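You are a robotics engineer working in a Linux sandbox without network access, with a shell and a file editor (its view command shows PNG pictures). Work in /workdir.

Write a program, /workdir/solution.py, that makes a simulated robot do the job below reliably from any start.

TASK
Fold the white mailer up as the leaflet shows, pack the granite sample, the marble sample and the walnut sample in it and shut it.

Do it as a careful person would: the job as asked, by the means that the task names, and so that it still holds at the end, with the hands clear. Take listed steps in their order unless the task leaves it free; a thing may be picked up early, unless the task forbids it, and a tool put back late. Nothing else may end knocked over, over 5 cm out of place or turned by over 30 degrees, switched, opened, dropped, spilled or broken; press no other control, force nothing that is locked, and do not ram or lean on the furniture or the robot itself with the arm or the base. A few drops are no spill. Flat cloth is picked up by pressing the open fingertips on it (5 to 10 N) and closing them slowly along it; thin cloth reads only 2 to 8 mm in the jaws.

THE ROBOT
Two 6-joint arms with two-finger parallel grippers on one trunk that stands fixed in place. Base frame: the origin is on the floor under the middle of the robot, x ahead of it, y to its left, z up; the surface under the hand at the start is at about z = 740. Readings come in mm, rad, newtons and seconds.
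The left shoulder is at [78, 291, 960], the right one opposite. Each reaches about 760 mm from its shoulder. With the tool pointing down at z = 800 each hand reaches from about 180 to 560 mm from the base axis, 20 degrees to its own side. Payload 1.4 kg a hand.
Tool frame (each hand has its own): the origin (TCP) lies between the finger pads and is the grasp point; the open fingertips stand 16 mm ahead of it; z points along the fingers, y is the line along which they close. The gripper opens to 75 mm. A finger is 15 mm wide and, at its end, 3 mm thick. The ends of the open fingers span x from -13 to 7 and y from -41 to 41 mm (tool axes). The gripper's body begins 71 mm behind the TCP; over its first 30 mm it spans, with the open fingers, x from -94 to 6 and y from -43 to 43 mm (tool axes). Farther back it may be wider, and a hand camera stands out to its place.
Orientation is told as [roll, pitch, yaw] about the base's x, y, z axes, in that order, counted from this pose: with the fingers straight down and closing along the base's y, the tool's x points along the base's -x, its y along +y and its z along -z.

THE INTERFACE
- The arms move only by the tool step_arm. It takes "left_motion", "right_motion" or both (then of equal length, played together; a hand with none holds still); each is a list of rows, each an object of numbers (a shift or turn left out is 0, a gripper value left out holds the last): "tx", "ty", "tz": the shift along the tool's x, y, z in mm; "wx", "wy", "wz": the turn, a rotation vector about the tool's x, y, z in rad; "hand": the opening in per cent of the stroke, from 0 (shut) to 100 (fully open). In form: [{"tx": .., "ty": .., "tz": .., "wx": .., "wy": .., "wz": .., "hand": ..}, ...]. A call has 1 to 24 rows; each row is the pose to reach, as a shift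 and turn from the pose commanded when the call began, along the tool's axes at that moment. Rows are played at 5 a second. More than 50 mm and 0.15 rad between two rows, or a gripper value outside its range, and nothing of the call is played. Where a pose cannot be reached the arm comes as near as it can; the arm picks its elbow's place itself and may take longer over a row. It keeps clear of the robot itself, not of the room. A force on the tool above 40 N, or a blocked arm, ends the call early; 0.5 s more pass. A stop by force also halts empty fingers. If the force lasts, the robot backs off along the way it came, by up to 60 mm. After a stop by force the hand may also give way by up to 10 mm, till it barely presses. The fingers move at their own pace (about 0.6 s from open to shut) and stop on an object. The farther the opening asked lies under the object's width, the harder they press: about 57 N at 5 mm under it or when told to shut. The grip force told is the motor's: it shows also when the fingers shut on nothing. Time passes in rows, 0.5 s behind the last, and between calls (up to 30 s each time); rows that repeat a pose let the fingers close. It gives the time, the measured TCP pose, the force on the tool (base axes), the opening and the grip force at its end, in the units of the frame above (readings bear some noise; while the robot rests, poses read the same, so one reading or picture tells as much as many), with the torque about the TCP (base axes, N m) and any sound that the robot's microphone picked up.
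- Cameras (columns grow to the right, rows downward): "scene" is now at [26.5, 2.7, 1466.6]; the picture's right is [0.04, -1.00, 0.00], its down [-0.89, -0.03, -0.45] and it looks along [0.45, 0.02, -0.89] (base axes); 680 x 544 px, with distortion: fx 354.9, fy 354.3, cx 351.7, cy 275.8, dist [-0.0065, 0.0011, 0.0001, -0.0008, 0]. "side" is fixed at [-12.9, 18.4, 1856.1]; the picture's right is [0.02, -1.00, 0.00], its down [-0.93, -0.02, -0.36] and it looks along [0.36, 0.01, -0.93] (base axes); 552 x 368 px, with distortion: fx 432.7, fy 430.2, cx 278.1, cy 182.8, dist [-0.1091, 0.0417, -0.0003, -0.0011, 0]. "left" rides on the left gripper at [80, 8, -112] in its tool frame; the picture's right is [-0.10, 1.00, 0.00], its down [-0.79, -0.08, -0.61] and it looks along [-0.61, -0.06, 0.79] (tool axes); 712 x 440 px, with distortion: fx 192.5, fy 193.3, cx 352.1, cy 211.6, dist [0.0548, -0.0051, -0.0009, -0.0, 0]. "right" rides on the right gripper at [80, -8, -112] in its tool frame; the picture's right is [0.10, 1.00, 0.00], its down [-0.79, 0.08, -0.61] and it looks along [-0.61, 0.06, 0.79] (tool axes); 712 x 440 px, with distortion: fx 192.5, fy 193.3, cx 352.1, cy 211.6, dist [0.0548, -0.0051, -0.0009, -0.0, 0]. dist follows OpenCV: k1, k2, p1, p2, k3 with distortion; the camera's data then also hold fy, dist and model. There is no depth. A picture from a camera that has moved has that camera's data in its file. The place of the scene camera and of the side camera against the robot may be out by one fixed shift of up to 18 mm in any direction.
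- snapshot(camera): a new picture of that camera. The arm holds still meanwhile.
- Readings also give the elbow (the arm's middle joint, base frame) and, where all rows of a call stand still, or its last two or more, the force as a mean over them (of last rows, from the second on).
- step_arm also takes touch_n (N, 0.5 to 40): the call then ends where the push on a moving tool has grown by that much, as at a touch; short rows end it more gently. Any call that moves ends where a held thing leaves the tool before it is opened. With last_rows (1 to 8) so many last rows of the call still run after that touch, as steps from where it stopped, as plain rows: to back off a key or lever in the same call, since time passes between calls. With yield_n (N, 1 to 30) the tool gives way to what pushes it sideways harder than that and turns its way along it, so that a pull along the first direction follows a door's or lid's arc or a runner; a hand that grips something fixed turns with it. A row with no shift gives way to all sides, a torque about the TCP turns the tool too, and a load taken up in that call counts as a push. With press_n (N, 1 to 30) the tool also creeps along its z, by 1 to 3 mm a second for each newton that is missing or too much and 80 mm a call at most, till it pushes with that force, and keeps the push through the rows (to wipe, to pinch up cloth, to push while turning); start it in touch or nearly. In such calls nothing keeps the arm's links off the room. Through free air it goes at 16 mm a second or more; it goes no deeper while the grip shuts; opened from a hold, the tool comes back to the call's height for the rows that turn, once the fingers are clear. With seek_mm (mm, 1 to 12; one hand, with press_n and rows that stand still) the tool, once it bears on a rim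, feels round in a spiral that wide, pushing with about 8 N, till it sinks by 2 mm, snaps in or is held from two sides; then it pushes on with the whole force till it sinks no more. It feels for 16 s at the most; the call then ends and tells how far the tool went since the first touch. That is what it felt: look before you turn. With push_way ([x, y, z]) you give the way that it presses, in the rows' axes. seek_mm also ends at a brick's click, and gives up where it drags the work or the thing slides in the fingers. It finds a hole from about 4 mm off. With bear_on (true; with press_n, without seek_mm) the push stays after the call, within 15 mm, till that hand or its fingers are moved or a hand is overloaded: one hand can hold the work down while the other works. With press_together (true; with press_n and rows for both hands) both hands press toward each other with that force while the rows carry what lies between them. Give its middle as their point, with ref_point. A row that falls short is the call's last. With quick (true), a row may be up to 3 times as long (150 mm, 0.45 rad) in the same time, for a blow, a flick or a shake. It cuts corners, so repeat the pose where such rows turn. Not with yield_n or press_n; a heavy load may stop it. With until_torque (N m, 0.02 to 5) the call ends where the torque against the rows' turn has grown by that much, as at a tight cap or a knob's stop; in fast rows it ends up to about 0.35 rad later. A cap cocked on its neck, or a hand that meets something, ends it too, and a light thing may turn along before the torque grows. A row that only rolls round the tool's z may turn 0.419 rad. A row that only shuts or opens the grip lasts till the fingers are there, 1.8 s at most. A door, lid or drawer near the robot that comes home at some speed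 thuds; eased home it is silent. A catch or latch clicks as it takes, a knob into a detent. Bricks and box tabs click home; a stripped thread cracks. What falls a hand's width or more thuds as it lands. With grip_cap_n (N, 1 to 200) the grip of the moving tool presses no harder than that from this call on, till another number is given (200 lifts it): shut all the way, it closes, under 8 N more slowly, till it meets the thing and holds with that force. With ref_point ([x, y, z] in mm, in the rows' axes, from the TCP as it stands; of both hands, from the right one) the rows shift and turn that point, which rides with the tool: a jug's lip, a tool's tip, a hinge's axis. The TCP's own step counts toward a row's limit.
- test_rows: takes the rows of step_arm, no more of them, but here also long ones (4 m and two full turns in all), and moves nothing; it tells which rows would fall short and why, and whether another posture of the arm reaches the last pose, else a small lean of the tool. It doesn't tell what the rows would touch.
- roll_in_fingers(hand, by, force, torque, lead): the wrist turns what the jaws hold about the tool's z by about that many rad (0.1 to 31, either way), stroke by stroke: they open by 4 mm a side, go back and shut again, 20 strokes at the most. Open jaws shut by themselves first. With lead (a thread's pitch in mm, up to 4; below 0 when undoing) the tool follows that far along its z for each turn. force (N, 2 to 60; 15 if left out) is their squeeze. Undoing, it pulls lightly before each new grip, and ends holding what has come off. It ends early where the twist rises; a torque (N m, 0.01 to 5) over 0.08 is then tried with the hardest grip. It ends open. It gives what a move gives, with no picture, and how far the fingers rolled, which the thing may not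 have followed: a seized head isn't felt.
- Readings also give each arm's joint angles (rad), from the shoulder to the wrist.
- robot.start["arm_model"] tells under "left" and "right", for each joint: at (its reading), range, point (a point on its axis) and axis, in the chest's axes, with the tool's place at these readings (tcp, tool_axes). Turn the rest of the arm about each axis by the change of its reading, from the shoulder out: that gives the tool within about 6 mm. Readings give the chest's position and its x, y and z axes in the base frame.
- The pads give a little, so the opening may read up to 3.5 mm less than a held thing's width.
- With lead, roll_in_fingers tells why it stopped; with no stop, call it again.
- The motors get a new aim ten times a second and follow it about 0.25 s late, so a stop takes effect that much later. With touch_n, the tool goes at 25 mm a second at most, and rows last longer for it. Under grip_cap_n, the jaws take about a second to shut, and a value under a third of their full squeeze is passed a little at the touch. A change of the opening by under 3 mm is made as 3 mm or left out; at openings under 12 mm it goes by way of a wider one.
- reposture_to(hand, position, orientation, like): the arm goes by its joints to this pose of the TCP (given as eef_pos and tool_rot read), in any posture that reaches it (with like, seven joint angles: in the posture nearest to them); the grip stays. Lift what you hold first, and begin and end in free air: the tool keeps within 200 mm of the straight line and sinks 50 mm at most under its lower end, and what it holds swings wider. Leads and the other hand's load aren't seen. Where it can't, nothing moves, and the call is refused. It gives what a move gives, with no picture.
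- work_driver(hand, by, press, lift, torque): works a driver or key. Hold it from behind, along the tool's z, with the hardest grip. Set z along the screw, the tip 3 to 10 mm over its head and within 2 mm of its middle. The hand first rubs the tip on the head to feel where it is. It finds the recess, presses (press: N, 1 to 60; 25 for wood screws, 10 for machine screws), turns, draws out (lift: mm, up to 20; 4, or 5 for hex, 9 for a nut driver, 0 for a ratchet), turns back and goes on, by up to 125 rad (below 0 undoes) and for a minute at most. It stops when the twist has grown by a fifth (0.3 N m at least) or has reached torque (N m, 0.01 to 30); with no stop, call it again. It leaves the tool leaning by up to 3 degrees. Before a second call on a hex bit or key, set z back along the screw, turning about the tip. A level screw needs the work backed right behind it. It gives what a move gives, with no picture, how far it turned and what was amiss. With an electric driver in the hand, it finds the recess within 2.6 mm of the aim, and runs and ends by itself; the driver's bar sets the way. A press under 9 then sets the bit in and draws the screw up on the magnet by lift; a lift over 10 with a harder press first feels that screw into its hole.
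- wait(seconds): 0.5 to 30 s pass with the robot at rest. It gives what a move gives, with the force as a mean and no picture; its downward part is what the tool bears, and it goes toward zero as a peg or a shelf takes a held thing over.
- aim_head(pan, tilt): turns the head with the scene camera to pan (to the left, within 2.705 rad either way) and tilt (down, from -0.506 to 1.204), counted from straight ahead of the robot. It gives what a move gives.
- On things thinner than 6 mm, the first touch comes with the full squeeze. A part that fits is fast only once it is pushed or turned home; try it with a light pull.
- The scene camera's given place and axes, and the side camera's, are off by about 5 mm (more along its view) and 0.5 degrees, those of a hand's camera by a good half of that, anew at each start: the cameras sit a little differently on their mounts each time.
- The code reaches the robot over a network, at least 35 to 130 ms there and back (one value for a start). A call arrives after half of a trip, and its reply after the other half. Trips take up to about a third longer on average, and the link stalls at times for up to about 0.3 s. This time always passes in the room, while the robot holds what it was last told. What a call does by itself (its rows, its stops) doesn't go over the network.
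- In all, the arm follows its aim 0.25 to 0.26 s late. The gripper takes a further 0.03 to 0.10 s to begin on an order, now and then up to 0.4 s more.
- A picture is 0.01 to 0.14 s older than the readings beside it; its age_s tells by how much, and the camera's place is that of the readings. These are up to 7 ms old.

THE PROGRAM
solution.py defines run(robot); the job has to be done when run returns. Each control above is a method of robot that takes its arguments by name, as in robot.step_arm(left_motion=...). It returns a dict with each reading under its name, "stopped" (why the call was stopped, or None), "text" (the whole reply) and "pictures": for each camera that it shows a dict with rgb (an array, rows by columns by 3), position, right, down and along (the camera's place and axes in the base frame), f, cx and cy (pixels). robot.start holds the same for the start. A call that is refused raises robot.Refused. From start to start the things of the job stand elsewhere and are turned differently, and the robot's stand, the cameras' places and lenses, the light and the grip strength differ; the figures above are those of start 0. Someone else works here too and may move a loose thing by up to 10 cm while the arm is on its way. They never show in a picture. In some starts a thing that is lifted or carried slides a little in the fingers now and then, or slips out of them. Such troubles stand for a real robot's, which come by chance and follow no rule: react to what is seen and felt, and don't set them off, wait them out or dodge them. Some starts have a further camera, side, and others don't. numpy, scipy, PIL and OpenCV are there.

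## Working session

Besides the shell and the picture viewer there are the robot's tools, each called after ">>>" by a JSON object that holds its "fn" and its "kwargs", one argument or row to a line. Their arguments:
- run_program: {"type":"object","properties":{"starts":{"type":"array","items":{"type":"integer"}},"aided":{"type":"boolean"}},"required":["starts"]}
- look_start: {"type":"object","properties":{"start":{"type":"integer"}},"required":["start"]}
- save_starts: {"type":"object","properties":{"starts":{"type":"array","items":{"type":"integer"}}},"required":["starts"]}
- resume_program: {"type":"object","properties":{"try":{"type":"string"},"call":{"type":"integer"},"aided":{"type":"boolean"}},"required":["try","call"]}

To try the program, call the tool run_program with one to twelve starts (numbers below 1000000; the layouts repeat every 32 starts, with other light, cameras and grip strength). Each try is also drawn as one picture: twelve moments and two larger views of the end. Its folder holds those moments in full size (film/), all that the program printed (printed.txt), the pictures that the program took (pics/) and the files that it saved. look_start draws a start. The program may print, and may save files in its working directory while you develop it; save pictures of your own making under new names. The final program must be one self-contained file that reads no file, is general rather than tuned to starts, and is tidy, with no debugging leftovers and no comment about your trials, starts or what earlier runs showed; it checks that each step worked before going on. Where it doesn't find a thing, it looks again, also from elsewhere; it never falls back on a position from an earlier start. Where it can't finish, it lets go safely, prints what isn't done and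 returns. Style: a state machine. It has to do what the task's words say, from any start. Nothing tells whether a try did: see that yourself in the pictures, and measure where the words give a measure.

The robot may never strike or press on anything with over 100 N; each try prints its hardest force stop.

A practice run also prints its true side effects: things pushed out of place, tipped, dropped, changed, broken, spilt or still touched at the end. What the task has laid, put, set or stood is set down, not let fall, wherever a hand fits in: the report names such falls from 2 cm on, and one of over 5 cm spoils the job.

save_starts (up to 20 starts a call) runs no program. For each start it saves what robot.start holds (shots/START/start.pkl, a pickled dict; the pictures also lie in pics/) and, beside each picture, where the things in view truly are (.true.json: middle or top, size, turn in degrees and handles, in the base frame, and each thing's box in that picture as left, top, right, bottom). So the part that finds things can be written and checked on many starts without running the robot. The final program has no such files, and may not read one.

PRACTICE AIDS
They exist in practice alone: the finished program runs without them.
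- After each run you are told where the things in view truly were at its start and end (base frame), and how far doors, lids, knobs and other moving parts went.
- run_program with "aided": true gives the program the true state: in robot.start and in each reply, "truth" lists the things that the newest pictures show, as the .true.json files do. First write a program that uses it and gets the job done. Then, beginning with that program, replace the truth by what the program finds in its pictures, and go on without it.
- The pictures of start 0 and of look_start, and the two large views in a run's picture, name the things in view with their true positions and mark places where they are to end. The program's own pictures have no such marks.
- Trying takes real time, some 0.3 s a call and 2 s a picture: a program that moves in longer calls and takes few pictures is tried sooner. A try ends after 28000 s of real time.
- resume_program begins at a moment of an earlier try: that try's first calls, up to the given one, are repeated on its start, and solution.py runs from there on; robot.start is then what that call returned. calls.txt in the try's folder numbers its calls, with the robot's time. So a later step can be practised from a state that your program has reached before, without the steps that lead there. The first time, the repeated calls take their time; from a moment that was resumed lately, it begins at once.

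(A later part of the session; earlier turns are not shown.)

```bash
cd /workdir/dev; cat lib/c_box.py lib/d_see.py
```

```text
# ---------------------------------------------------------------- the mailer

# The mailer's own axes: X along the front wall to the right, Y toward the lid, Z up; the origin is under the floor's
# middle. A panel is (parent, a point of its crease, the way it extends from there, its outline), all of the flat blank.
def mirrored(points, sx=-1, sy=1):
    return [(x * sx, y * sy) for x, y in points]


def both_halves(half):
    return half + mirrored(half)[::-1]


EAR = [(105, 63.5), (108, 63.5), (160, 65), (163.7, 69), (163.7, 106.8), (138.7, 120.6), (105, 123)]
WING = [(97, 127.4), (100.1, 127.6), (114.5, 132.2), (129.2, 144.4), (142, 161.3), (152, 178.4), (152.1, 219.1),
        (97, 238.4)]
PANELS = {
    "floor": (None, (0, 0), (0, 1), both_halves([(108.3, -61.5), (108.3, 61.5)])),
    "front": ("floor", (0, -61.5), (0, -1), both_halves([(105, -61.5), (105, -124.7), (10, -124.8), (7, -118), (2, -115)])),
    "back": ("floor", (0, 61.5), (0, 1), both_halves([(105, 61.5), (105, 124.5)])),
    "lid": ("back", (0, 124.5), (0, 1), both_halves([(98.5, 124.5), (98.5, 244.3)])),
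    "tuck": ("lid", (0, 244.3), (0, 1), both_halves([(93, 244.3), (93, 284.8), (86.7, 295.7), (75.5, 301.9)])),
}
for sx, end in ((-1, "left "), (1, "right ")):
    PANELS.update({
        end + "front ear": ("front", (105 * sx, 0), (sx, 0), mirrored(EAR, sx, -1)),
        end + "back ear": ("back", (105 * sx, 0), (sx, 0), mirrored(EAR, sx)),
        end + "wing": ("lid", (97 * sx, 0), (sx, 0), mirrored(WING, sx)),
        end + "outer": ("floor", (108.3 * sx, 0), (sx, 0),
                        mirrored([(108.3, -62), (171.3, -63), (171.3, 63), (108.3, 62)], sx)),
        end + "top": (end + "outer", (171.3 * sx, 0), (sx, 0),
                      mirrored([(171.3, -61), (178, -59.1), (178, 59.1), (171.3, 61)], sx)),
        end + "inner": (end + "top", (178 * sx, 0), (sx, 0),
                        mirrored([(178, -59.1), (241.3, -56), (241.3, 56), (178, 59.1)], sx)),
    })


NAMES = list(PANELS)
CREASES = np.array([(*PANELS[name][1], 1.5) for name in NAMES])
CREASE_AXES = np.array([(PANELS[name][2][1], -PANELS[name][2][0], 0.0) for name in NAMES])


def rides_on(name, other):
    return name is not None and (name == other or rides_on(PANELS[name][0], other))


RIDES_ON = np.array([[rides_on(name, other) for other in NAMES] for name in NAMES])
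PANEL_MAP = np.full((900, 1000), -1, np.int32)
for index, name in enumerate(NAMES):
    corners = np.round((np.array(PANELS[name][3]) + [250, 135]) * 2).astype(np.int32)
    cv2.fillPoly(PANEL_MAP, [corners], index)


def panel_at(flat):
    """The index of the panel at points of the flat blank, or -1."""
    cells = np.clip((flat[..., :2] + [250, 135]) * 2 + 0.5, 0, [999, 899]).astype(int)
    return PANEL_MAP[cells[..., 1], cells[..., 0]]


def panel_edges(spacing=6.0):
    """Points along all panels' edges: the panel, the place, the outward way, and whether the card is cut there."""
    rows = []
    for index, name in enumerate(NAMES):
        corners = np.array([(x, y, 1.5) for x, y in PANELS[name][3]])
        for a, b in zip(corners, np.roll(corners, -1, 0)):
            count = int(np.linalg.norm(b - a) / spacing - 0.3)
            for k in range(count):
                p, out = a + (b - a) * (k + 0.5) / count, cross(unit(b - a), EZ)
                out = out if panel_at(p - 2 * out) == index else -out
                other = int(panel_at(p + 1.2 * out))
                crease = other >= 0 and (PANELS[name][0] == NAMES[other] or PANELS[NAMES[other]][0] == name)
                if not (abs(p[0]) > 240 and 19 < abs(p[1]) < 46):
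                    rows.append((index, p, out, not crease))
    return [np.array(column) for column in zip(*rows)]


EDGE_PANEL, EDGE_PLACE, EDGE_OUT, EDGE_CUT = panel_edges()


class Mailer:
    """Where the mailer lies (x, y, yaw in degrees) and how far each crease is folded (degrees)."""

    def __init__(self, x, y, yaw, folds=()):
        self.pose = vec(x, y, yaw)
        self.folds = {name: 0.0 for name in NAMES} | dict(folds)

    @property
    def origin(self):
        return vec(*self.pose[:2], TABLE)

    @property
    def axes(self):
        return turn(EZ, self.pose[2])

    def at(self, X, Y, Z):
        return self.origin + self.axes @ vec(X, Y, Z)

    def local(self, p):
        return (p - self.origin) @ self.axes

    def changed(self, folds=()):
        return Mailer(*self.pose, self.folds | dict(folds))

    def frames(self):
        """For each panel, the rotation and shift that take its points from the flat blank to the base frame."""
        turns, shifts = [self.axes], [self.origin]
        for name, crease, axis in list(zip(NAMES, CREASES, CREASE_AXES))[1:]:
            parent, fold = NAMES.index(PANELS[name][0]), turn(axis, self.folds[name])
            turns.append(turns[parent] @ fold)
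            shifts.append(turns[parent] @ (crease - fold @ crease) + shifts[parent])
        return np.array(turns), np.array(shifts)

    def points(self, name, flat):
        """Base-frame places of points (X, Y, Z of the flat blank) on a panel."""
        turns, shifts = self.frames()
        return np.asarray(flat, float) @ turns[NAMES.index(name)].T + shifts[NAMES.index(name)]

    def distance_from(self, other):
        """The farthest that a corner of the floor lies from where the other mailer has it."""
        return max(np.linalg.norm(self.at(X, Y, 0) - other.at(X, Y, 0)) for X in (-108, 108) for Y in (-61, 61))


# ---------------------------------------------------------------- pictures

HEAD_SPREAD = vec(12, 12, 12, 0.01, 0.01, 0.01)


class Picture:
    """A picture, with its camera where the calibration puts it."""

    def __init__(self, data, rig, arm=None):
        self.rgb, self.arm = np.ascontiguousarray(data["rgb"]), arm
        self.focus, self.centre = vec(data["f"], data.get("fy", data["f"])), vec(data["cx"], data["cy"])
        self.lens = vec(*data.get("dist", [0.0] * 5))
        self.given = vec(*data["position"]), vec(data["right"], data["down"], data["along"]).T
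        self.terms, self.spread = (arm.terms, ARM_SPREAD) if arm else (rig.head_terms, HEAD_SPREAD)
        self.joints, self.strain = (arm.joints, np.linalg.norm(arm.aim.push)) if arm else (None, 0.0)
        spheres = [[part[:-3] if other is arm else part for part in other.spheres()] for other in rig.arms]
        self.spheres = [np.concatenate(parts) for parts in zip(*spheres)]
        self.logs = cv2.GaussianBlur(np.log(self.rgb.astype(np.float32) + 8), (0, 0), 0.7)
        self.white, self.bright = 1.3 * self.logs[..., 2] - self.logs[..., 0], self.logs[..., 2]
        self.place, self.axes = self.camera()

    def camera(self):
        place, axes = self.given
        if not self.arm:
            return place + self.terms[:3], axes @ rot(self.terms[3:])
        p, R = forward(self.arm.side, self.joints)[:2]
        true_p, true_R = self.arm.true_tcp(self.joints)
        return true_p + true_R @ ((place - p) @ R + self.terms[24:27]), true_R @ rot(self.terms[27:]) @ R.T @ axes

    def project(self, points):
        d = (points - self.place) @ self.axes
        depth = np.maximum(d[..., 2], 1)
        x, y = d[..., 0] / depth, d[..., 1] / depth
        k1, k2, p1, p2, k3 = self.lens
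        r2 = np.minimum(x * x + y * y, 6)
        grow = 1 + r2 * (k1 + r2 * (k2 + r2 * k3))
        bent = np.stack([x * grow + 2 * p1 * x * y + p2 * (r2 + 2 * x * x),
                         y * grow + p1 * (r2 + 2 * y * y) + 2 * p2 * x * y], -1)
        return bent * self.focus + self.centre

    def framed(self, points):
        pixels = self.project(points)
        inside = (pixels > 3).all(-1) & (pixels < vec(*self.rgb.shape[1::-1]) - 4).all(-1)
        return inside & ((points - self.place) @ self.axes[:, 2] > 30)

    def shows(self, points):
        """Which points are in the picture and not behind an arm or the robot's platform."""
        rays = points - self.place
        lengths = np.linalg.norm(rays, axis=-1, keepdims=True)
        centres, radii = self.spheres[0] - self.place, self.spheres[1]
        along = rays / lengths @ centres.T
        behind = ((centres ** 2).sum(1) - along ** 2 < radii ** 2) & (along > 0) & (along < lengths)
        return self.framed(points) & ~behind.any(-1) & (np.maximum(points[..., 0], self.place[0]) > 200)

    def look_up(self, image, pixels):
        return map_coordinates(image, [pixels[..., 1], pixels[..., 0]], order=1, mode="nearest")

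    def from_above(self, image, points):
        """An image resampled at a grid of base-frame points."""
        pixels = self.project(points).astype(np.float32)
        return cv2.remap(image, pixels[..., 0], pixels[..., 1], cv2.INTER_LINEAR, borderMode=cv2.BORDER_REPLICATE)

    def across(self, points, outward, along):
        """For edge points: their pixels, the edge's normal there, and the pixels gained along it for each mm moved."""
        pixels = self.project(points)
        slopes = np.stack([self.project(points + 0.1 * axis) - pixels for axis in np.eye(3)], -1) * 10
        way = np.einsum("nij,nj->ni", slopes, along)
        normals = way[:, ::-1] * [1, -1] / (np.linalg.norm(way, axis=1, keepdims=True) + 1e-9)
        gains = np.einsum("ni,nij->nj", normals, slopes)
        signs = np.sign((gains * outward).sum(1))[:, None]
        return pixels, normals * signs, gains * signs


def card_depth(frames, eye, points):
    """For each panel and point: how far along the way from the eye to that point the panel lies (1 at the point)."""
    turns, shifts = frames
    eyes = np.einsum("kij,ki->kj", turns, eye - shifts)
    rays = (points - eye) @ turns
    depth = (1.5 - eyes[:, 2:]) / np.where(np.abs(rays[..., 2]) < 1e-6, 1e-6, rays[..., 2])
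    met = panel_at(eyes[:, None] + depth[..., None] * rays) == np.arange(len(NAMES))[:, None]
    return np.where(met & (depth > 0), depth, np.inf)


class Edges:
    """The mailer's edges that a picture should show: card against the bench, or against card that lies behind it."""

    def __init__(self, picture, mailer, chosen=slice(None)):
        self.picture, self.frames = picture, mailer.frames()
        panels, cut, eye = EDGE_PANEL[chosen], EDGE_CUT[chosen], picture.place
        turns = self.frames[0][panels]
        middle = np.einsum("nij,nj->ni", turns, EDGE_PLACE[chosen]) + self.frames[1][panels]
        out, up = np.einsum("nij,nj->ni", turns, EDGE_OUT[chosen]), turns[:, :, 2]
        along, distance = np.cross(up, out), np.linalg.norm(middle - eye, axis=1)
        ray, pixel = (middle - eye) / distance[:, None], distance / picture.focus[0]
        aside = np.cross(ray, along)
        aside *= (np.sign((aside * out).sum(1)) / (np.linalg.norm(aside, axis=1) + 1e-9))[:, None]
        facing, band = -(ray * up).sum(1), -3 * (ray * out).sum(1) / pixel

        depth = card_depth(self.frames, eye, middle)
        depth[panels, np.arange(len(panels))] = np.inf
        probe = aside * (1.5 + 1.6 * pixel)[:, None]
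        inner, outer = (card_depth(self.frames, eye, middle + way * probe).min(0) for way in (-1, 1))
        clear = (np.minimum(depth.min(0), outer + 0.02) > 1 - 1.5 / distance) & picture.shows(middle)
        ridge = cut & (band > 0.5) & (np.isfinite(outer) | (np.abs(facing) < 0.2))
        step = ~ridge & np.isfinite(inner) & (np.abs(facing) > 0.2) & (outer > 1 + 12 / distance)
        rim = np.where(cut[:, None], up * np.sign(facing)[:, None], aside) * 1.5

        keep = clear & (step | ridge)
        self.panels, self.ridge, self.band = panels[keep], ridge[keep], band[keep]
        self.on_bench, self.shaded = ~np.isfinite(outer[keep]), np.abs(up[keep, 2]) < 0.8
        self.points = (middle + rim * step[:, None])[keep]
        self.pixels, self.normals, self.gains = picture.across(self.points, aside[keep], along[keep])

    def responses(self, reach):
        """Offsets (pixels) across the edges, and how much like its edge the picture looks at each."""
        offsets = np.arange(-reach, reach + 0.01, 0.5)
        pixels = self.pixels[:, None] + offsets[:, None] * self.normals[:, None]
        apart = (self.normals * np.where(self.ridge, self.band / 2 + 1.4, 1.2)[:, None])[:, None]
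        picture, ways = self.picture, pixels + apart * vec(-1, 0, 1)[:, None, None, None]
        inner, middle, outer = picture.look_up(picture.bright, ways)
        whiter = np.subtract(*picture.look_up(picture.white, ways[::2])) * self.on_bench[:, None]
        contrast = np.abs(inner - outer)
        step = np.maximum(whiter, 0.6 * contrast * (self.shaded | ~self.on_bench)[:, None])
        return offsets, np.where(self.ridge[:, None], (inner + outer) / 2 - middle - 0.3 * contrast, step)

    def measure(self, reach):
        """How far (pixels) each edge lies from where it should, and whether it was found."""
        offsets, found = self.responses(reach + 0.5)
        peaks = (found[:, 1:-1] >= found[:, :-2]) & (found[:, 1:-1] > found[:, 2:])
        worth = np.minimum(found, 0.22 + 0.15 * found)[:, 1:-1] * peaks * np.exp(-0.4 * (offsets[1:-1] / reach) ** 2)
        best, rows = worth.argmax(1) + 1, np.arange(len(found))
        before, top, after = (found[rows, best + k] for k in (-1, 0, 1))
        finer = 0.25 * (before - after) / np.minimum(before - 2 * top + after, -1e-6)
        return offsets[best] + np.clip(finer, -0.5, 0.5), (worth.max(1, initial=0) > 0) & (top > 0.06)

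    def slopes(self, mailer, folds):
        """Pixels gained across each edge for the mailer's pose and folds, and for the camera's place and turn."""
        turns, shifts = self.frames
        columns = [self.gains[:, 0], self.gains[:, 1],
                   np.radians(np.cross(self.points - mailer.origin, self.gains)[:, 2])]
        for k in map(NAMES.index, folds):
            lever = np.cross(self.points - turns[k] @ CREASES[k] - shifts[k], self.gains)
            columns.append(np.radians(lever @ turns[k] @ CREASE_AXES[k]) * RIDES_ON[self.panels, k])
        camera = np.hstack([self.gains, np.cross(self.points - self.picture.place, self.gains)])
        return np.array(columns).T, -camera


def fit(pictures, mailer, folds, spread, camera_spread, reaches, chosen=slice(None)):
    """Moves the mailer, the named folds and the cameras till the edges lie on those in the pictures.

    The spreads tell how far each may be off. Gives the fit's information matrix."""
    size = 3 + len(folds)
    prior = np.diag(np.concatenate([spread, np.ravel(camera_spread)]) ** -2.0)
    moved = np.zeros(len(prior))
    for reach in reaches:
        rows, offsets = [], []
        for n, picture in enumerate(pictures):
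            edges = Edges(picture, mailer, chosen)
            offset, found = edges.measure(reach)
            row = np.zeros((len(found), len(prior)))
            row[:, :size], row[:, size + 6 * n:size + 6 * n + 6] = edges.slopes(mailer, folds)
            rows.append(row[found])
            offsets.append(offset[found])
        rows, offsets, change = np.vstack(rows), np.concatenate(offsets), np.zeros(len(prior))
        for k in range(6):
            width = max(0.6, reach / (2 + k))
            weights = 1 / (1 + ((offsets - rows @ change) / width) ** 2) ** 2 / max(1, width) ** 2
            information = rows.T @ (rows * weights[:, None]) + prior
            change = np.linalg.solve(information, rows.T @ (weights * offsets) - prior @ moved)
        moved += change
        mailer.pose += change[:3]
        for name, degrees in zip(folds, change[3:size]):
            mailer.folds[name] += degrees
        for picture, own in zip(pictures, change[size:].reshape(-1, 6)):
            picture.place, picture.axes = picture.place + own[:3], rot(own[3:]) @ picture.axes
    return information


def support(pictures, mailer, chosen=slice(None), reach=1.5):
    """How many of the mailer's edge points are found where they should be, and how many should be seen."""
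    found = [Edges(picture, mailer, chosen).measure(reach)[1] for picture in pictures]
    return sum(hits.sum() for hits in found), sum(len(hits) for hits in found)


def table_grid(xs, ys, z=TABLE):
    return np.stack([*np.meshgrid(xs, ys, indexing="ij"), np.full((len(xs), len(ys)), z)], -1)


def search_mailer(picture, mailer, yaws):
    """Mailers, folded like this one, that best match the white shape in a picture from the head; the best first."""
    xs, ys, half = np.arange(-150, 1100, 5.0), np.arange(-750, 750, 5.0), 76
    grid = table_grid(xs, ys)
    white = picture.from_above(cv2.GaussianBlur(picture.white, (0, 0), 0.7), grid)
    seen = picture.shows(grid).astype(np.float32)
    slopes = [cv2.Sobel(white, cv2.CV_32F, *order, scale=0.25) for order in ((0, 1), (1, 0))]
    scale = cv2.erode(seen, np.ones((3, 3))) / (np.hypot(*slopes) + 0.12)
    slopes, matches = [slope * scale for slope in slopes], []
    around = np.arange(-half, half + 1) * 5.0
    for yaw in yaws:
        tried = Mailer(*mailer.pose[:2], yaw, mailer.folds)
        patch = table_grid(around + tried.pose[0], around + tried.pose[1]).reshape(-1, 3)
        shape = np.isfinite(card_depth(tried.frames(), picture.place, patch).min(0)).reshape(2 * half + 1, -1)
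        shape = cv2.GaussianBlur(shape.astype(np.float32), (0, 0), 0.9)
        score = sum(cv2.matchTemplate(slope, cv2.Sobel(shape, cv2.CV_32F, *order), cv2.TM_CCORR)
                    for slope, order in zip(slopes, ((0, 1), (1, 0))))
        i, j = np.unravel_index(score.argmax(), score.shape)
        matches.append((score[i, j], Mailer(xs[i + half], ys[j + half], yaw, mailer.folds)))
    return [match for _, match in sorted(matches, key=lambda pair: -pair[0])]


def edges_of(names):
    """Which edge points ride on any of these panels."""
    return RIDES_ON[EDGE_PANEL][:, [NAMES.index(name) for name in names]].any(1)


def likeness(pictures, mailer):
    """Grows with each stretch of edge that is seen where it should be, and shrinks with each that is not."""
    total = 0.0
    for picture in pictures:
        edges = Edges(picture, mailer)
        crowd = np.maximum(1 - cdist(edges.pixels, edges.pixels, "sqeuclidean") / 12, 0).sum(1)
        total += (np.clip((edges.responses(1.0)[1].max(1) - 0.07) / 0.1, -0.7, 1) / crowd).sum()
    return total


def doubt(name, low, high):
    """The two ends of the range in which a crease may stand."""
    return {name: low}, {name: high}


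def scan(pictures, mailer, low, high):
    """The folds between low and high that suit the pictures best."""
    sweep = 0.0
    for name in low:
        k = NAMES.index(name)
        radii = np.linalg.norm(np.cross(EDGE_PLACE[edges_of([name])] - CREASES[k], CREASE_AXES[k]), axis=1)
        sweep += radii.max() * math.radians(abs(high[name] - low[name]))
    tries = [{name: low[name] + (high[name] - low[name]) * t for name in low}
             for t in np.linspace(0, 1, int(sweep / 3.2) + 2)]
    return max(tries, key=lambda folds: likeness(pictures, mailer.changed(folds))
               - max(abs(folds[name] - mailer.folds[name]) for name in folds) / 30)


def track(pictures, mailer, doubts):
    """Fits the mailer to the pictures, trying out the doubtful folds. Gives the share of its edges that is found."""
    unsure = [name for low, _ in doubts for name in low]
    for picture in pictures:
        picture.place, picture.axes = picture.camera()
    camera_spread = np.outer([1 + picture.strain / 4 for picture in pictures], [1, 1, 1, 0.003, 0.003, 0.003])
    fit(pictures, mailer, [], [10, 10, 3], camera_spread, (7, 5, 3, 2), ~edges_of(unsure))
    for _ in range(2 if len(doubts) > 1 else 1):
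        for low, high in doubts:
            mailer.folds.update(scan(pictures, mailer, low, high))
        spread = [2, 2, 1] + [8 if name in unsure else 4 for name in NAMES[1:]]
        fit(pictures, mailer, NAMES[1:], spread, camera_spread, (4, 3, 2, 1.5))
    found, expected = support(pictures, mailer)
    return found / max(expected, 40)


# ---------------------------------------------------------------- calibration

class Calibration:
    """Finds the errors of the arms and cameras from pictures of the flat blank."""

    def __init__(self):
        self.sightings = []

    def add(self, picture, blank):
        """Takes in a picture, if the blank's edges are well found in it."""
        known = sum(other.terms is picture.terms for other, *_ in self.sightings)
        tries = [np.zeros(3)] + [way * axis for axis in np.eye(3) * 0.05 for way in (-1, 1)] * (known < 3)
        for nudge in tries:
            picture.place, picture.axes = picture.camera()
            picture.axes = picture.axes @ rot(nudge)
            reaches = (24, 16) * (known < 3) + (10, 6, 4, 2.5, 2, 2)
            information = fit([picture], blank.changed(), [], [1e-3] * 3, [15] * 3 + [0.07] * 3, reaches)
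            found, expected = support([picture], blank)
            if found > max(60, 0.7 * expected):
                noise = np.linalg.inv(information[3:, 3:]) + np.diag([0.5 ** 2] * 3 + [0.002 ** 2] * 3)
                seen = blank.local(picture.place), blank.axes.T @ picture.axes
                sighting = picture, blank, seen, np.linalg.cholesky(np.linalg.inv(noise)).T
                self.sightings.append((*sighting, self.slopes(*sighting)))
                self.solve()
                return True
        return False

    def forget(self, blank):
        """Drops the pictures of a blank that did not lie still."""
        for picture, *_ in self.sightings:
            picture.terms[:] = 0
        self.sightings = [sighting for sighting in self.sightings if sighting[1] is not blank]
        if self.sightings:
            self.solve()

    @staticmethod
    def misfit(picture, blank, seen, weights):
        place, axes = picture.camera()
        return weights @ np.concatenate([place - blank.at(*seen[0]), rotvec(axes @ (blank.axes @ seen[1]).T)])

    def slopes(self, picture, blank, *rest):
        """The arrays of unknowns that bear on a sighting, their spreads, and its misfit's slopes for them."""
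        now, blocks = self.misfit(picture, blank, *rest), []
        for values, spread in ((picture.terms, picture.spread), (blank.pose, vec(1e3, 1e3, 1e3))):
            columns = []
            for k, step in enumerate(np.minimum(spread / 100, 0.05)):
                values[k] += step
                columns.append((self.misfit(picture, blank, *rest) - now) / step)
                values[k] -= step
            blocks.append((values, spread, np.array(columns).T))
        return blocks

    def solve(self):
        blocks = {id(values): (values, spread) for *_, own in self.sightings for values, spread, _ in own}
        starts = dict(zip(blocks, np.cumsum([0] + [len(values) for values, _ in blocks.values()])))
        spread = np.concatenate([spread for _, spread in blocks.values()])
        for k in range(4):
            normal = np.eye(len(spread))
            pull = np.concatenate([values for values, _ in blocks.values()]) / spread * (spread < 1e3)
            for *sighting, own in self.sightings:
                misfit, row = self.misfit(*sighting), np.zeros((6, len(spread)))
                for values, scale, slopes in own:
                    row[:, starts[id(values)]:starts[id(values)] + len(values)] = slopes * scale
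                weight = 1 / (1 + misfit @ misfit / 30) if k else 1
                normal += weight * row.T @ row
                pull += weight * row.T @ misfit
            change = np.linalg.solve(normal, -pull) * spread
            for key, (values, _) in blocks.items():
                values += change[starts[key]:starts[key] + len(values)]
```

```bash
cd /workdir/dev; cat lib/e_bench.py lib/g_carry.py
```

```text
# ---------------------------------------------------------------- the bench and the samples

SAMPLES = "granite", "marble", "walnut"
SAMPLE_CORNERS = vec(*[(x, y, z) for x in (-40, 40) for y in (-22, 22) for z in (0, 18)])
CELL = 5.0
MAP_X, MAP_Y = np.arange(50, 1000, CELL), np.arange(-750, 750, CELL)


def ramp(values, low, high):
    return np.clip((values - low) / (high - low), 0, 1).astype(np.float32)


def covered(picture, mailer, grid, margin, within=np.inf):
    """Which points of a grid are in line with the mailer (or, within 1, behind it), with a margin of so many cells."""
    depth = card_depth(mailer.frames(), picture.place, grid.reshape(-1, 3)).min(0).reshape(grid.shape[:2])
    return cv2.dilate((depth < within).astype(np.uint8), np.ones((2 * margin + 1,) * 2)) > 0


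def tints(picture, mailer, grid):
    """How much darker, bluer and greener than the bench's wood a picture is at the points of a grid."""
    middle = table_grid(np.arange(320, 620, 12.0), np.arange(-480, 480, 12.0))
    bare = picture.shows(middle) & ~covered(picture, mailer, middle, 1)
    wood = np.median(picture.from_above(picture.logs, middle)[bare if bare.sum() > 20 else ...].reshape(-1, 3), axis=0)
    red, green, blue = np.moveaxis(picture.from_above(picture.logs, grid) - wood, -1, 0)
    return -green, blue - red, green - red


class Bench:
    """The bench's front edge, and how far each place on it is from the leaflet and from its other edges."""

    def __init__(self, picture, mailer):
        grid = table_grid(MAP_X, MAP_Y)
        dark, blue, _ = tints(picture, mailer, grid)
        seen = picture.shows(grid) & ~covered(picture, mailer, grid, 3)
        wood = (blue < 0.16) & (dark < 0.55)
        middle = seen & (np.abs(grid[..., 1]) < 450)
        share = (middle & wood & (dark < 0.4)).sum(1) / np.maximum(middle.sum(1), 1)
        self.front = MAP_X[np.argmax(np.cumsum((0.5 - share) * (MAP_X < 420)))] + CELL / 2
        other = (seen & ~wood & (grid[..., 0] > self.front + 10)).astype(np.uint8)
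        other = cv2.morphologyEx(cv2.medianBlur(other, 3), cv2.MORPH_OPEN, np.ones((13, 13)))
        self.distances = cv2.distanceTransform(1 - other, cv2.DIST_L2, 5) * CELL

    def room(self, points):
        cells = np.clip((points[..., :2] - [MAP_X[0], MAP_Y[0]]) / CELL + 0.5, 0, vec(*self.distances.shape) - 1)
        return self.distances[cells[..., 0].astype(int), cells[..., 1].astype(int)]


# A sample's middle, on the surface that it lies on, and the way (degrees) of its long side.
Sample = namedtuple("Sample", "p yaw")


def sample_looks(picture, mailer, grid, kind):
    """How much each point of a grid looks like that sample, how much like any thing, and whether it is seen."""
    dark, blue, green = tints(picture, mailer, grid)
    if kind == "marble":
        own = ramp(green, 0.14, 0.24)
    elif kind == "walnut":
        own = ramp(dark, 0.3, 0.6) * ramp(blue, 0.2, 0.1) * ramp(green, 0.03, -0.04)
    else:
        grain = cv2.GaussianBlur(np.abs(picture.bright - cv2.medianBlur(picture.bright, 5)), (0, 0), 1.5)
        own = ramp(picture.from_above(grain, grid), 0.008, 0.03) * ramp(blue, 0.08, 0.18) * ramp(green, 0.22, 0.16)
    thing = np.where(covered(picture, mailer, grid, 1), np.maximum(own, ramp(dark, 0.5, 0.9)),
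                     np.maximum(ramp(dark, 0.2, 0.7), ramp(blue, 0.06, 0.24)))
    return own, thing, (picture.shows(grid) & ~covered(picture, mailer, grid, 0, 1)).astype(np.float32)


def sample_shape(picture, sample, cell, size):
    """The sample as a picture shows it, in a square grid at half its height."""
    corners = SAMPLE_CORNERS @ turn(EZ, sample.yaw).T + sample.p
    rays = corners - picture.place
    flat = picture.place + rays * ((sample.p[2] + 9 - picture.place[2]) / rays[:, 2:]) - sample.p
    shape = np.zeros((size, size), np.uint8)
    outline = cv2.convexHull(((flat[:, 1::-1] / cell + size // 2) * 16).astype(np.int32))
    return cv2.fillConvexPoly(shape, outline, 1, shift=4).astype(np.float32)


def locate_sample(pictures, mailer, kind, near, reach=30):
    """The sample of that kind within reach of a place, and how sure that is (0 to 1)."""
    cell, half = 2.0, 32
    offsets = np.arange(-half - reach // 2, half + reach // 2 + 1) * cell
    grid = table_grid(near[0] + offsets, near[1] + offsets, near[2] + 9)
    looks = [sample_looks(picture, mailer, grid, kind) for picture in pictures]
    best = -np.inf, None, 0.0
    for yaw in range(0, 180, 4):
        score = own_sum = seen_sum = 0
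        for picture, (own, thing, seen) in zip(pictures, looks):
            shape = sample_shape(picture, Sample(near, yaw), cell, 2 * half + 1)
            rim = cv2.dilate(shape, np.ones((9, 9))) - shape
            score += cv2.matchTemplate((own / 2 + thing - 0.45) * seen, shape - rim, cv2.TM_CCORR)
            own_sum += cv2.matchTemplate(own * seen, shape - rim, cv2.TM_CCORR) / shape.sum()
            seen_sum += cv2.matchTemplate(seen, shape, cv2.TM_CCORR) / shape.sum()
        i, j = np.unravel_index(score.argmax(), score.shape)
        if score[i, j] > best[0]:
            found = Sample(vec(*grid[i + half, j + half, :2], near[2]), yaw)
            best = score[i, j], found, own_sum[i, j] / max(seen_sum[i, j], 0.8)
    return best[1:]


def search_sample(pictures, mailer, bench, kind):
    """The sample of that kind, wherever on the bench the pictures show it, or None."""
    grid = table_grid(MAP_X, MAP_Y, TABLE + 9)
    total, count = 0, 0
    for picture in pictures:
        own, _, seen = sample_looks(picture, mailer, grid, kind)
        seen *= np.linalg.norm(grid - picture.place, axis=-1) < 2.2 * (picture.place[2] - TABLE)
        total, count = total + own * seen, count + seen
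    own = total / np.maximum(count, 1)
    score = cv2.GaussianBlur(own, (0, 0), 3) - cv2.GaussianBlur(own, (0, 0), 9)
    beyond = grid[..., 0] - bench.front
    score *= (beyond > 15 - 40 * (bench.front < 210)) & (beyond < 600) & (np.abs(grid[..., 1]) < 560)
    score *= bench.room(grid) > 0
    tried = []
    for _ in range(3):
        i, j = np.unravel_index(score.argmax(), score.shape)
        tried.append(locate_sample(pictures, mailer, kind, vec(MAP_X[i], MAP_Y[j], TABLE)))
        score *= np.linalg.norm(grid - grid[i, j], axis=-1) > 50
    sample, sure = max(tried, key=lambda pair: pair[1])
    return sample if sure > 0.38 else None


# ---------------------------------------------------------------- sliding things over the bench

PIVOT = vec(0, 60, 0)
OUTLINE = EDGE_PLACE[EDGE_CUT][::4] * [1, 1, 0]


def driven(way, force):
    """The steps of a way, pressing down and pulling against the bench's friction."""
    return [step._replace(push=force * (0.55 * unit(after.p - before.p) - EZ))
            for before, step, after in zip(way[:1] + way, way, way[1:] + way[-1:])]


def slide(rig, ways, force):
    """Presses fingertips on a thing and draws it along. Each arm's way is a list of steps on the thing's top."""
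    heights = dict.fromkeys(ways, 0.0)

    def pressed(arm, step):
        return lifted(step, heights[arm])._replace(push=-force * EZ)

    rig.move(*[(arm, lifted(way[0], 8)) for arm, way in ways.items()], speed=15)
    rig.settle(*ways, tolerance=1.5)
    for _ in range(4):
        rig.move(*[(arm, pressed(arm, way[0])) for arm, way in ways.items()], speed=4)
        errors = {arm: arm.pose().p[2] - arm.aim.p[2] for arm in ways}
        heights = {arm: heights[arm] + errors[arm] for arm in ways}
        if max(map(abs, errors.values())) < 1:
            break
    rig.move(*[(arm, [lifted(step, heights[arm]) for step in driven(way, force)]) for arm, way in ways.items()],
             speed=50)
    rig.settle(*ways, tolerance=3)
    rig.move(*[(arm, [pressed(arm, way[-1]), lifted(way[-1], heights[arm] + 3), lifted(way[-1], 55)])
               for arm, way in ways.items()], speed=15)


def outline(mailer):
    """Points round the part of the mailer that lies on the bench."""
    turns, shifts = mailer.frames()
    panels = EDGE_PANEL[EDGE_CUT][::4]
    return np.einsum("nij,nj->ni", turns[panels], OUTLINE) + shifts[panels]


def choose_station(bench, mailer):
    """Where the mailer is worked on: lid away from the robot, with bench under the finger that lifts the front wall."""
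    x = max(382, bench.front + (143 if mailer.folds["front"] < 45 else 78))
    places = [Mailer(x, y, -90) for y in range(-10, -71, -5)]
    return max(places, key=lambda place: min(bench.room(outline(place)).min(), 25) + place.pose[1] / 10)


def stations_between(corners, spacing):
    """Poses (x, y of the pivot, yaw) along straight legs through the corners."""
    poses = [corners[0]]
    for a, b in zip(corners, corners[1:]):
        count = math.ceil((np.linalg.norm((b - a)[:2]) + 2 * abs(b - a)[2]) / spacing)
        poses += [a + (b - a) * k / count for k in range(1, count + 1)]
    return np.array(poses)


def swept(poses, points):
    """Base-frame places of points (from the pivot, in the mailer's axes) at each of these poses."""
    turned = np.exp(1j * np.radians(poses[:, 2:])) * (points[:, 0] + 1j * points[:, 1])
    return np.stack([turned.real + poses[:, :1], turned.imag + poses[:, 1:2]], -1)


def plan_route(job):
    """The mailer's poses on its way to the station, turning where there is room for it."""
    mailer, bench = job.mailer, job.bench
    start, goal = (vec(*place.at(*PIVOT)[:2], place.pose[2]) for place in (mailer, job.station))
    points, spin = mailer.local(outline(mailer)) - PIVOT, wrap(goal[2] - start[2])
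    samples = vec(*[sample.p[:2] for sample in job.samples.values()]).reshape(-1, 2)

    def cost(corners):
        poses = stations_between(corners, 30)
        rim = swept(poses, points)
        middle = swept(poses, vec(0, 15, 0)[None] - PIVOT)[:, 0]
        harm = (3 * np.maximum(20 - bench.room(rim).min(1), 0) + np.maximum(170 - rim[..., 0].min(1), 0)
                + np.maximum(max(bench.front + 100, 320) - middle[:, 0], 0) + np.maximum(middle[:, 0] - 500, 0) / 2)
        in_the_way = cdist(samples, rim.reshape(-1, 2)).min(1) < 65
        return harm.sum() + 10 * len(poses) + 25 * in_the_way.sum() + 20 * len(corners)

    routes = []
    for end in (start[2] + spin, start[2] + spin - math.copysign(360, spin))[:1 + (abs(spin) > 110)]:
        routes.append([start, vec(*goal[:2], end)])
        for x in range(400, 561, 20) if abs(spin) > 10 else ():
            for y in range(-220, 101, 20):
                routes += [[start, vec(x, y, start[2]), vec(x, y, end), vec(*goal[:2], end)],
                           [start, vec(x, y, (start[2] + end) / 2), vec(*goal[:2], end)]]
    return [Mailer(*(pose[:2] - (turn(EZ, pose[2]) @ PIVOT)[:2]), pose[2], mailer.folds)
            for pose in stations_between(min(routes, key=cost), 8)]


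def drag_mailer(job, again):
    """Draws the mailer along its route with both hands, turning it by 70 degrees at most."""
    route = plan_route(job)
    spins = np.abs([place.pose[2] - route[0].pose[2] for place in route])
    route = route[:(spins <= spins[-1] / math.ceil(spins[-1] / 70 + 1e-6) + 1).sum()]
    across = turn(EZ, -(route[0].pose[2] + route[-1].pose[2]) / 2) @ EY
    ways = {}
    for hand in job.hands:
        side = hand.arm.side
        if max(job.fold("front"), job.fold("back")) < 15:
            spot, axes = vec(0, 15, 3.5) + across * side * 110, tool_axes((0, -0.35 * side, -1), (-1, 0.3 * side, 0))
        else:
            spot = vec(-105 * side, -15, 68) if job.fold(hand.end + "inner") > 70 else vec(-160 * side, -10, 5)
            axes = tool_axes((0.3, -0.36 * side, -1), (0, side, 0))
        ways[hand.arm] = [hand.arm.leaned(Step(place.at(*spot), axes), 55) for place in route]
    job.rig.swing(*[(arm, lifted(way[0], 55)) for arm, way in ways.items()])
    job.confirm()
    slide(job.rig, ways, 7 + min(again, 6) / 2)
    job.mailer = route[-1]
    job.stand_back()


# ---------------------------------------------------------------- samples

# Areas (X from, to, Y from, to, in the mailer's axes) where the hands work close over the bench.
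WORK_AREAS = (-300, 300, -150, 110), (-190, 190, 110, 320), (0, 290, 170, 310)
SLOTS = dict(zip(SAMPLES, (-51, 0, 51)))


def arm_for(job, sample):
    return job.rig.left if sample.p[1] > job.mailer.pose[1] else job.rig.right


def sample_grip(sample, end, grip, height=0.0):
    """The fingers across a sample, leaning toward one end of it, where the camera is."""
    along = end * vec(cosd(sample.yaw), sind(sample.yaw), 0)
    return Step(sample.p + along * 8 + EZ * (8 + height), tool_axes(-along * sind(25) - EZ * cosd(25), along), grip)


def end_to_grip(arm, sample):
    """The end from which the arm can take the sample, or None."""
    ends = [end for end in (1, -1)
            if all(arm.reaches(sample_grip(sample, end, 0, height), 0.15) for height in (0, 50))]
    return max(ends, key=lambda end: joint_room(arm.solve(sample_grip(sample, end, 0))), default=None)


def free_room(job, route, points):
    """How far points on the bench are from the mailer's route and from where the hands will work."""
    room = cdist(points[:, :2], np.vstack([outline(place) for place in route[::3] + route[-1:]])[:, :2]).min(1) - 15
    for x in {job.station.pose[0], max(382, job.bench.front + 78)}:
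        X, Y, _ = Mailer(x, *job.station.pose[1:]).local(points).T
        for left, right, near, far in WORK_AREAS:
            room = np.minimum(room, np.maximum.reduce([left - X, X - right, near - Y, Y - far]))
    return room


def samples_in_the_way(job):
    route = plan_route(job)
    return [kind for kind, sample in job.samples.items()
            if free_room(job, route, sample.p + SAMPLE_CORNERS @ turn(EZ, sample.yaw).T).min() < 0]


def parking_place(job, kind, route):
    """A free place, well within reach, that the sample can be drawn to in a straight line; and how good it is."""
    sample, bench = job.samples[kind], job.bench
    arm = arm_for(job, sample)
    places = table_grid(np.arange(350, 600, 10.0), np.arange(200, 471, 10.0) * arm.side).reshape(-1, 3)
    ways = sample.p + (places - sample.p) * np.linspace(0.15, 1, 10)[:, None, None]
    others = vec(job.mailer.origin, *[other.p for name, other in job.samples.items() if name != kind])
    reach = np.linalg.norm(places - arm.base, axis=1)
    lacks = [60 - free_room(job, route, places), 70 - bench.room(ways).min(0), bench.front + 60 - places[:, 0],
             105 - cdist(places, others).min(1), reach - 450,
             75 - cdist(ways.reshape(-1, 3), others).min(1).reshape(10, -1).min(0),
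             45 - cdist(ways.reshape(-1, 3), outline(job.mailer)).min(1).reshape(10, -1).min(0)]
    cost = np.maximum(lacks, 0).sum(0) + np.linalg.norm(places - sample.p, axis=1) / 20
    return places[cost.argmin()], cost.min()


def approach(job, arm, kind, hover):
    """Brings the hand over a sample, and looks at it from there till it lies where it is thought to."""
    for _ in range(3):
        before = job.samples[kind]
        job.rig.swing((arm, hover(before)))
        sample, sure = locate_sample([job.rig.picture(arm)], job.mailer, kind, before.p, 36)
        if sure < 0.35:
            break
        job.samples[kind] = sample
        if np.linalg.norm(sample.p - before.p) < 5 and abs(wrap(2 * (sample.yaw - before.yaw))) < 20:
            return sample
    del job.samples[kind]
    raise Trouble(f"the {kind} sample is not where it was")


def draw_sample(job, kind, place):
    """Draws a sample to a place with the fingertips on its top."""
    arm = arm_for(job, job.samples[kind])

    def way_from(sample):
        line = np.linspace(sample.p, place, math.ceil(np.linalg.norm(place - sample.p) / 8) + 2) + 19 * EZ
        for roll in (0, 45, -45, 90, -90):
            upright = [Step(p, tool_axes(-EZ, turn(EZ, roll) @ (arm.base - p))) for p in line]
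            way = [arm.leaned(step, 55) for step in driven(upright, 8)]
            free = [step._replace(push=np.zeros(3)) for step in way]
            if all(arm.reaches(step, 0.03) for step in way + [free[0], lifted(free[0], 55), lifted(free[-1], 55)]):
                return free
        raise Trouble(f"the {kind} sample is out of reach")

    sample = approach(job, arm, kind, lambda seen: lifted(way_from(seen)[0], 55))
    slide(job.rig, {arm: way_from(sample)}, 8)
    job.samples[kind] = sample._replace(p=place)
    job.samples[kind], sure = locate_sample([job.rig.picture(arm)], job.mailer, kind, place, 50)
    if sure < 0.35:
        del job.samples[kind]


def clear_bench(job, again):
    """Draws one of the samples out of the way."""
    route = plan_route(job)
    choices = {kind: parking_place(job, kind, route) for kind in samples_in_the_way(job)}
    kind = min(choices, key=lambda name: choices[name][1])
    draw_sample(job, kind, choices[kind][0])
    job.stand_back()


def pack_sample(job, kind, again):
    """Sets a sample down in its third of the box; one that can't be gripped where it lies is drawn nearer first."""
    rig, arm = job.rig, arm_for(job, job.samples[kind])
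    end = end_to_grip(arm, job.samples[kind])
    if end is None:
        draw_sample(job, kind, parking_place(job, kind, [job.mailer])[0])
        return job.stand_back()
    facing = sample_grip(job.samples[kind], end, 0).R[:, 0]

    def taking(sample, grip, height=0.0):
        return sample_grip(sample, np.sign(facing @ turn(EZ, sample.yaw) @ EX), grip, height)

    def setting(X, Y, grip, height=0.0):
        return sample_grip(Sample(job.mailer.at(X, Y, 3), job.mailer.pose[2] + 90), -1, grip, height)

    sample = approach(job, arm, kind, lambda seen: taking(seen, 75, 50))
    rig.move((arm, taking(sample, 68, 18)), speed=12)
    rig.settle(arm)
    rig.move((arm, taking(sample, 68)), speed=6)
    rig.settle(arm)
    rig.move((arm, [taking(sample, 0)] * 5), grip_cap_n=200)
    del job.samples[kind]
    if not 39 < arm.gap < 48:
        raise Trouble(f"the {kind} sample is not in the fingers")
    rig.carrying, slot, beside = True, SLOTS[kind], -220 * arm.side
    rig.move((arm, taking(sample, 0, 42)), speed=12)
    rig.swing((arm, setting(beside, -15, 0, 42)))
    rig.move((arm, [setting(beside, -15, 0, 85), setting(slot, -10, 0, 85)]), speed=18)
    job.confirm()
    rig.move((arm, [setting(slot, 4, 0, 70), setting(slot, 4, 0, 26)]), speed=12)
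    rig.settle(arm)
    rig.move((arm, [setting(slot, 4, 0), setting(slot, 4, 0)._replace(push=-4 * EZ)]), speed=4)
    rig.carrying = False
    rig.move((arm, [setting(slot, 4, 52)] * 3 + [setting(slot, 4, 52, 25), setting(slot, -10, 52, 80)]), speed=10)
    seen, sure = locate_sample([rig.picture(arm), rig.picture()], job.mailer, kind, job.mailer.at(slot, 4, 3), 20)
    if sure > 0.3:
        job.packed[kind] = job.mailer.local(seen.p)
    rig.move((arm, setting(beside, -15, 52, 90)))
    job.stand_back()
```

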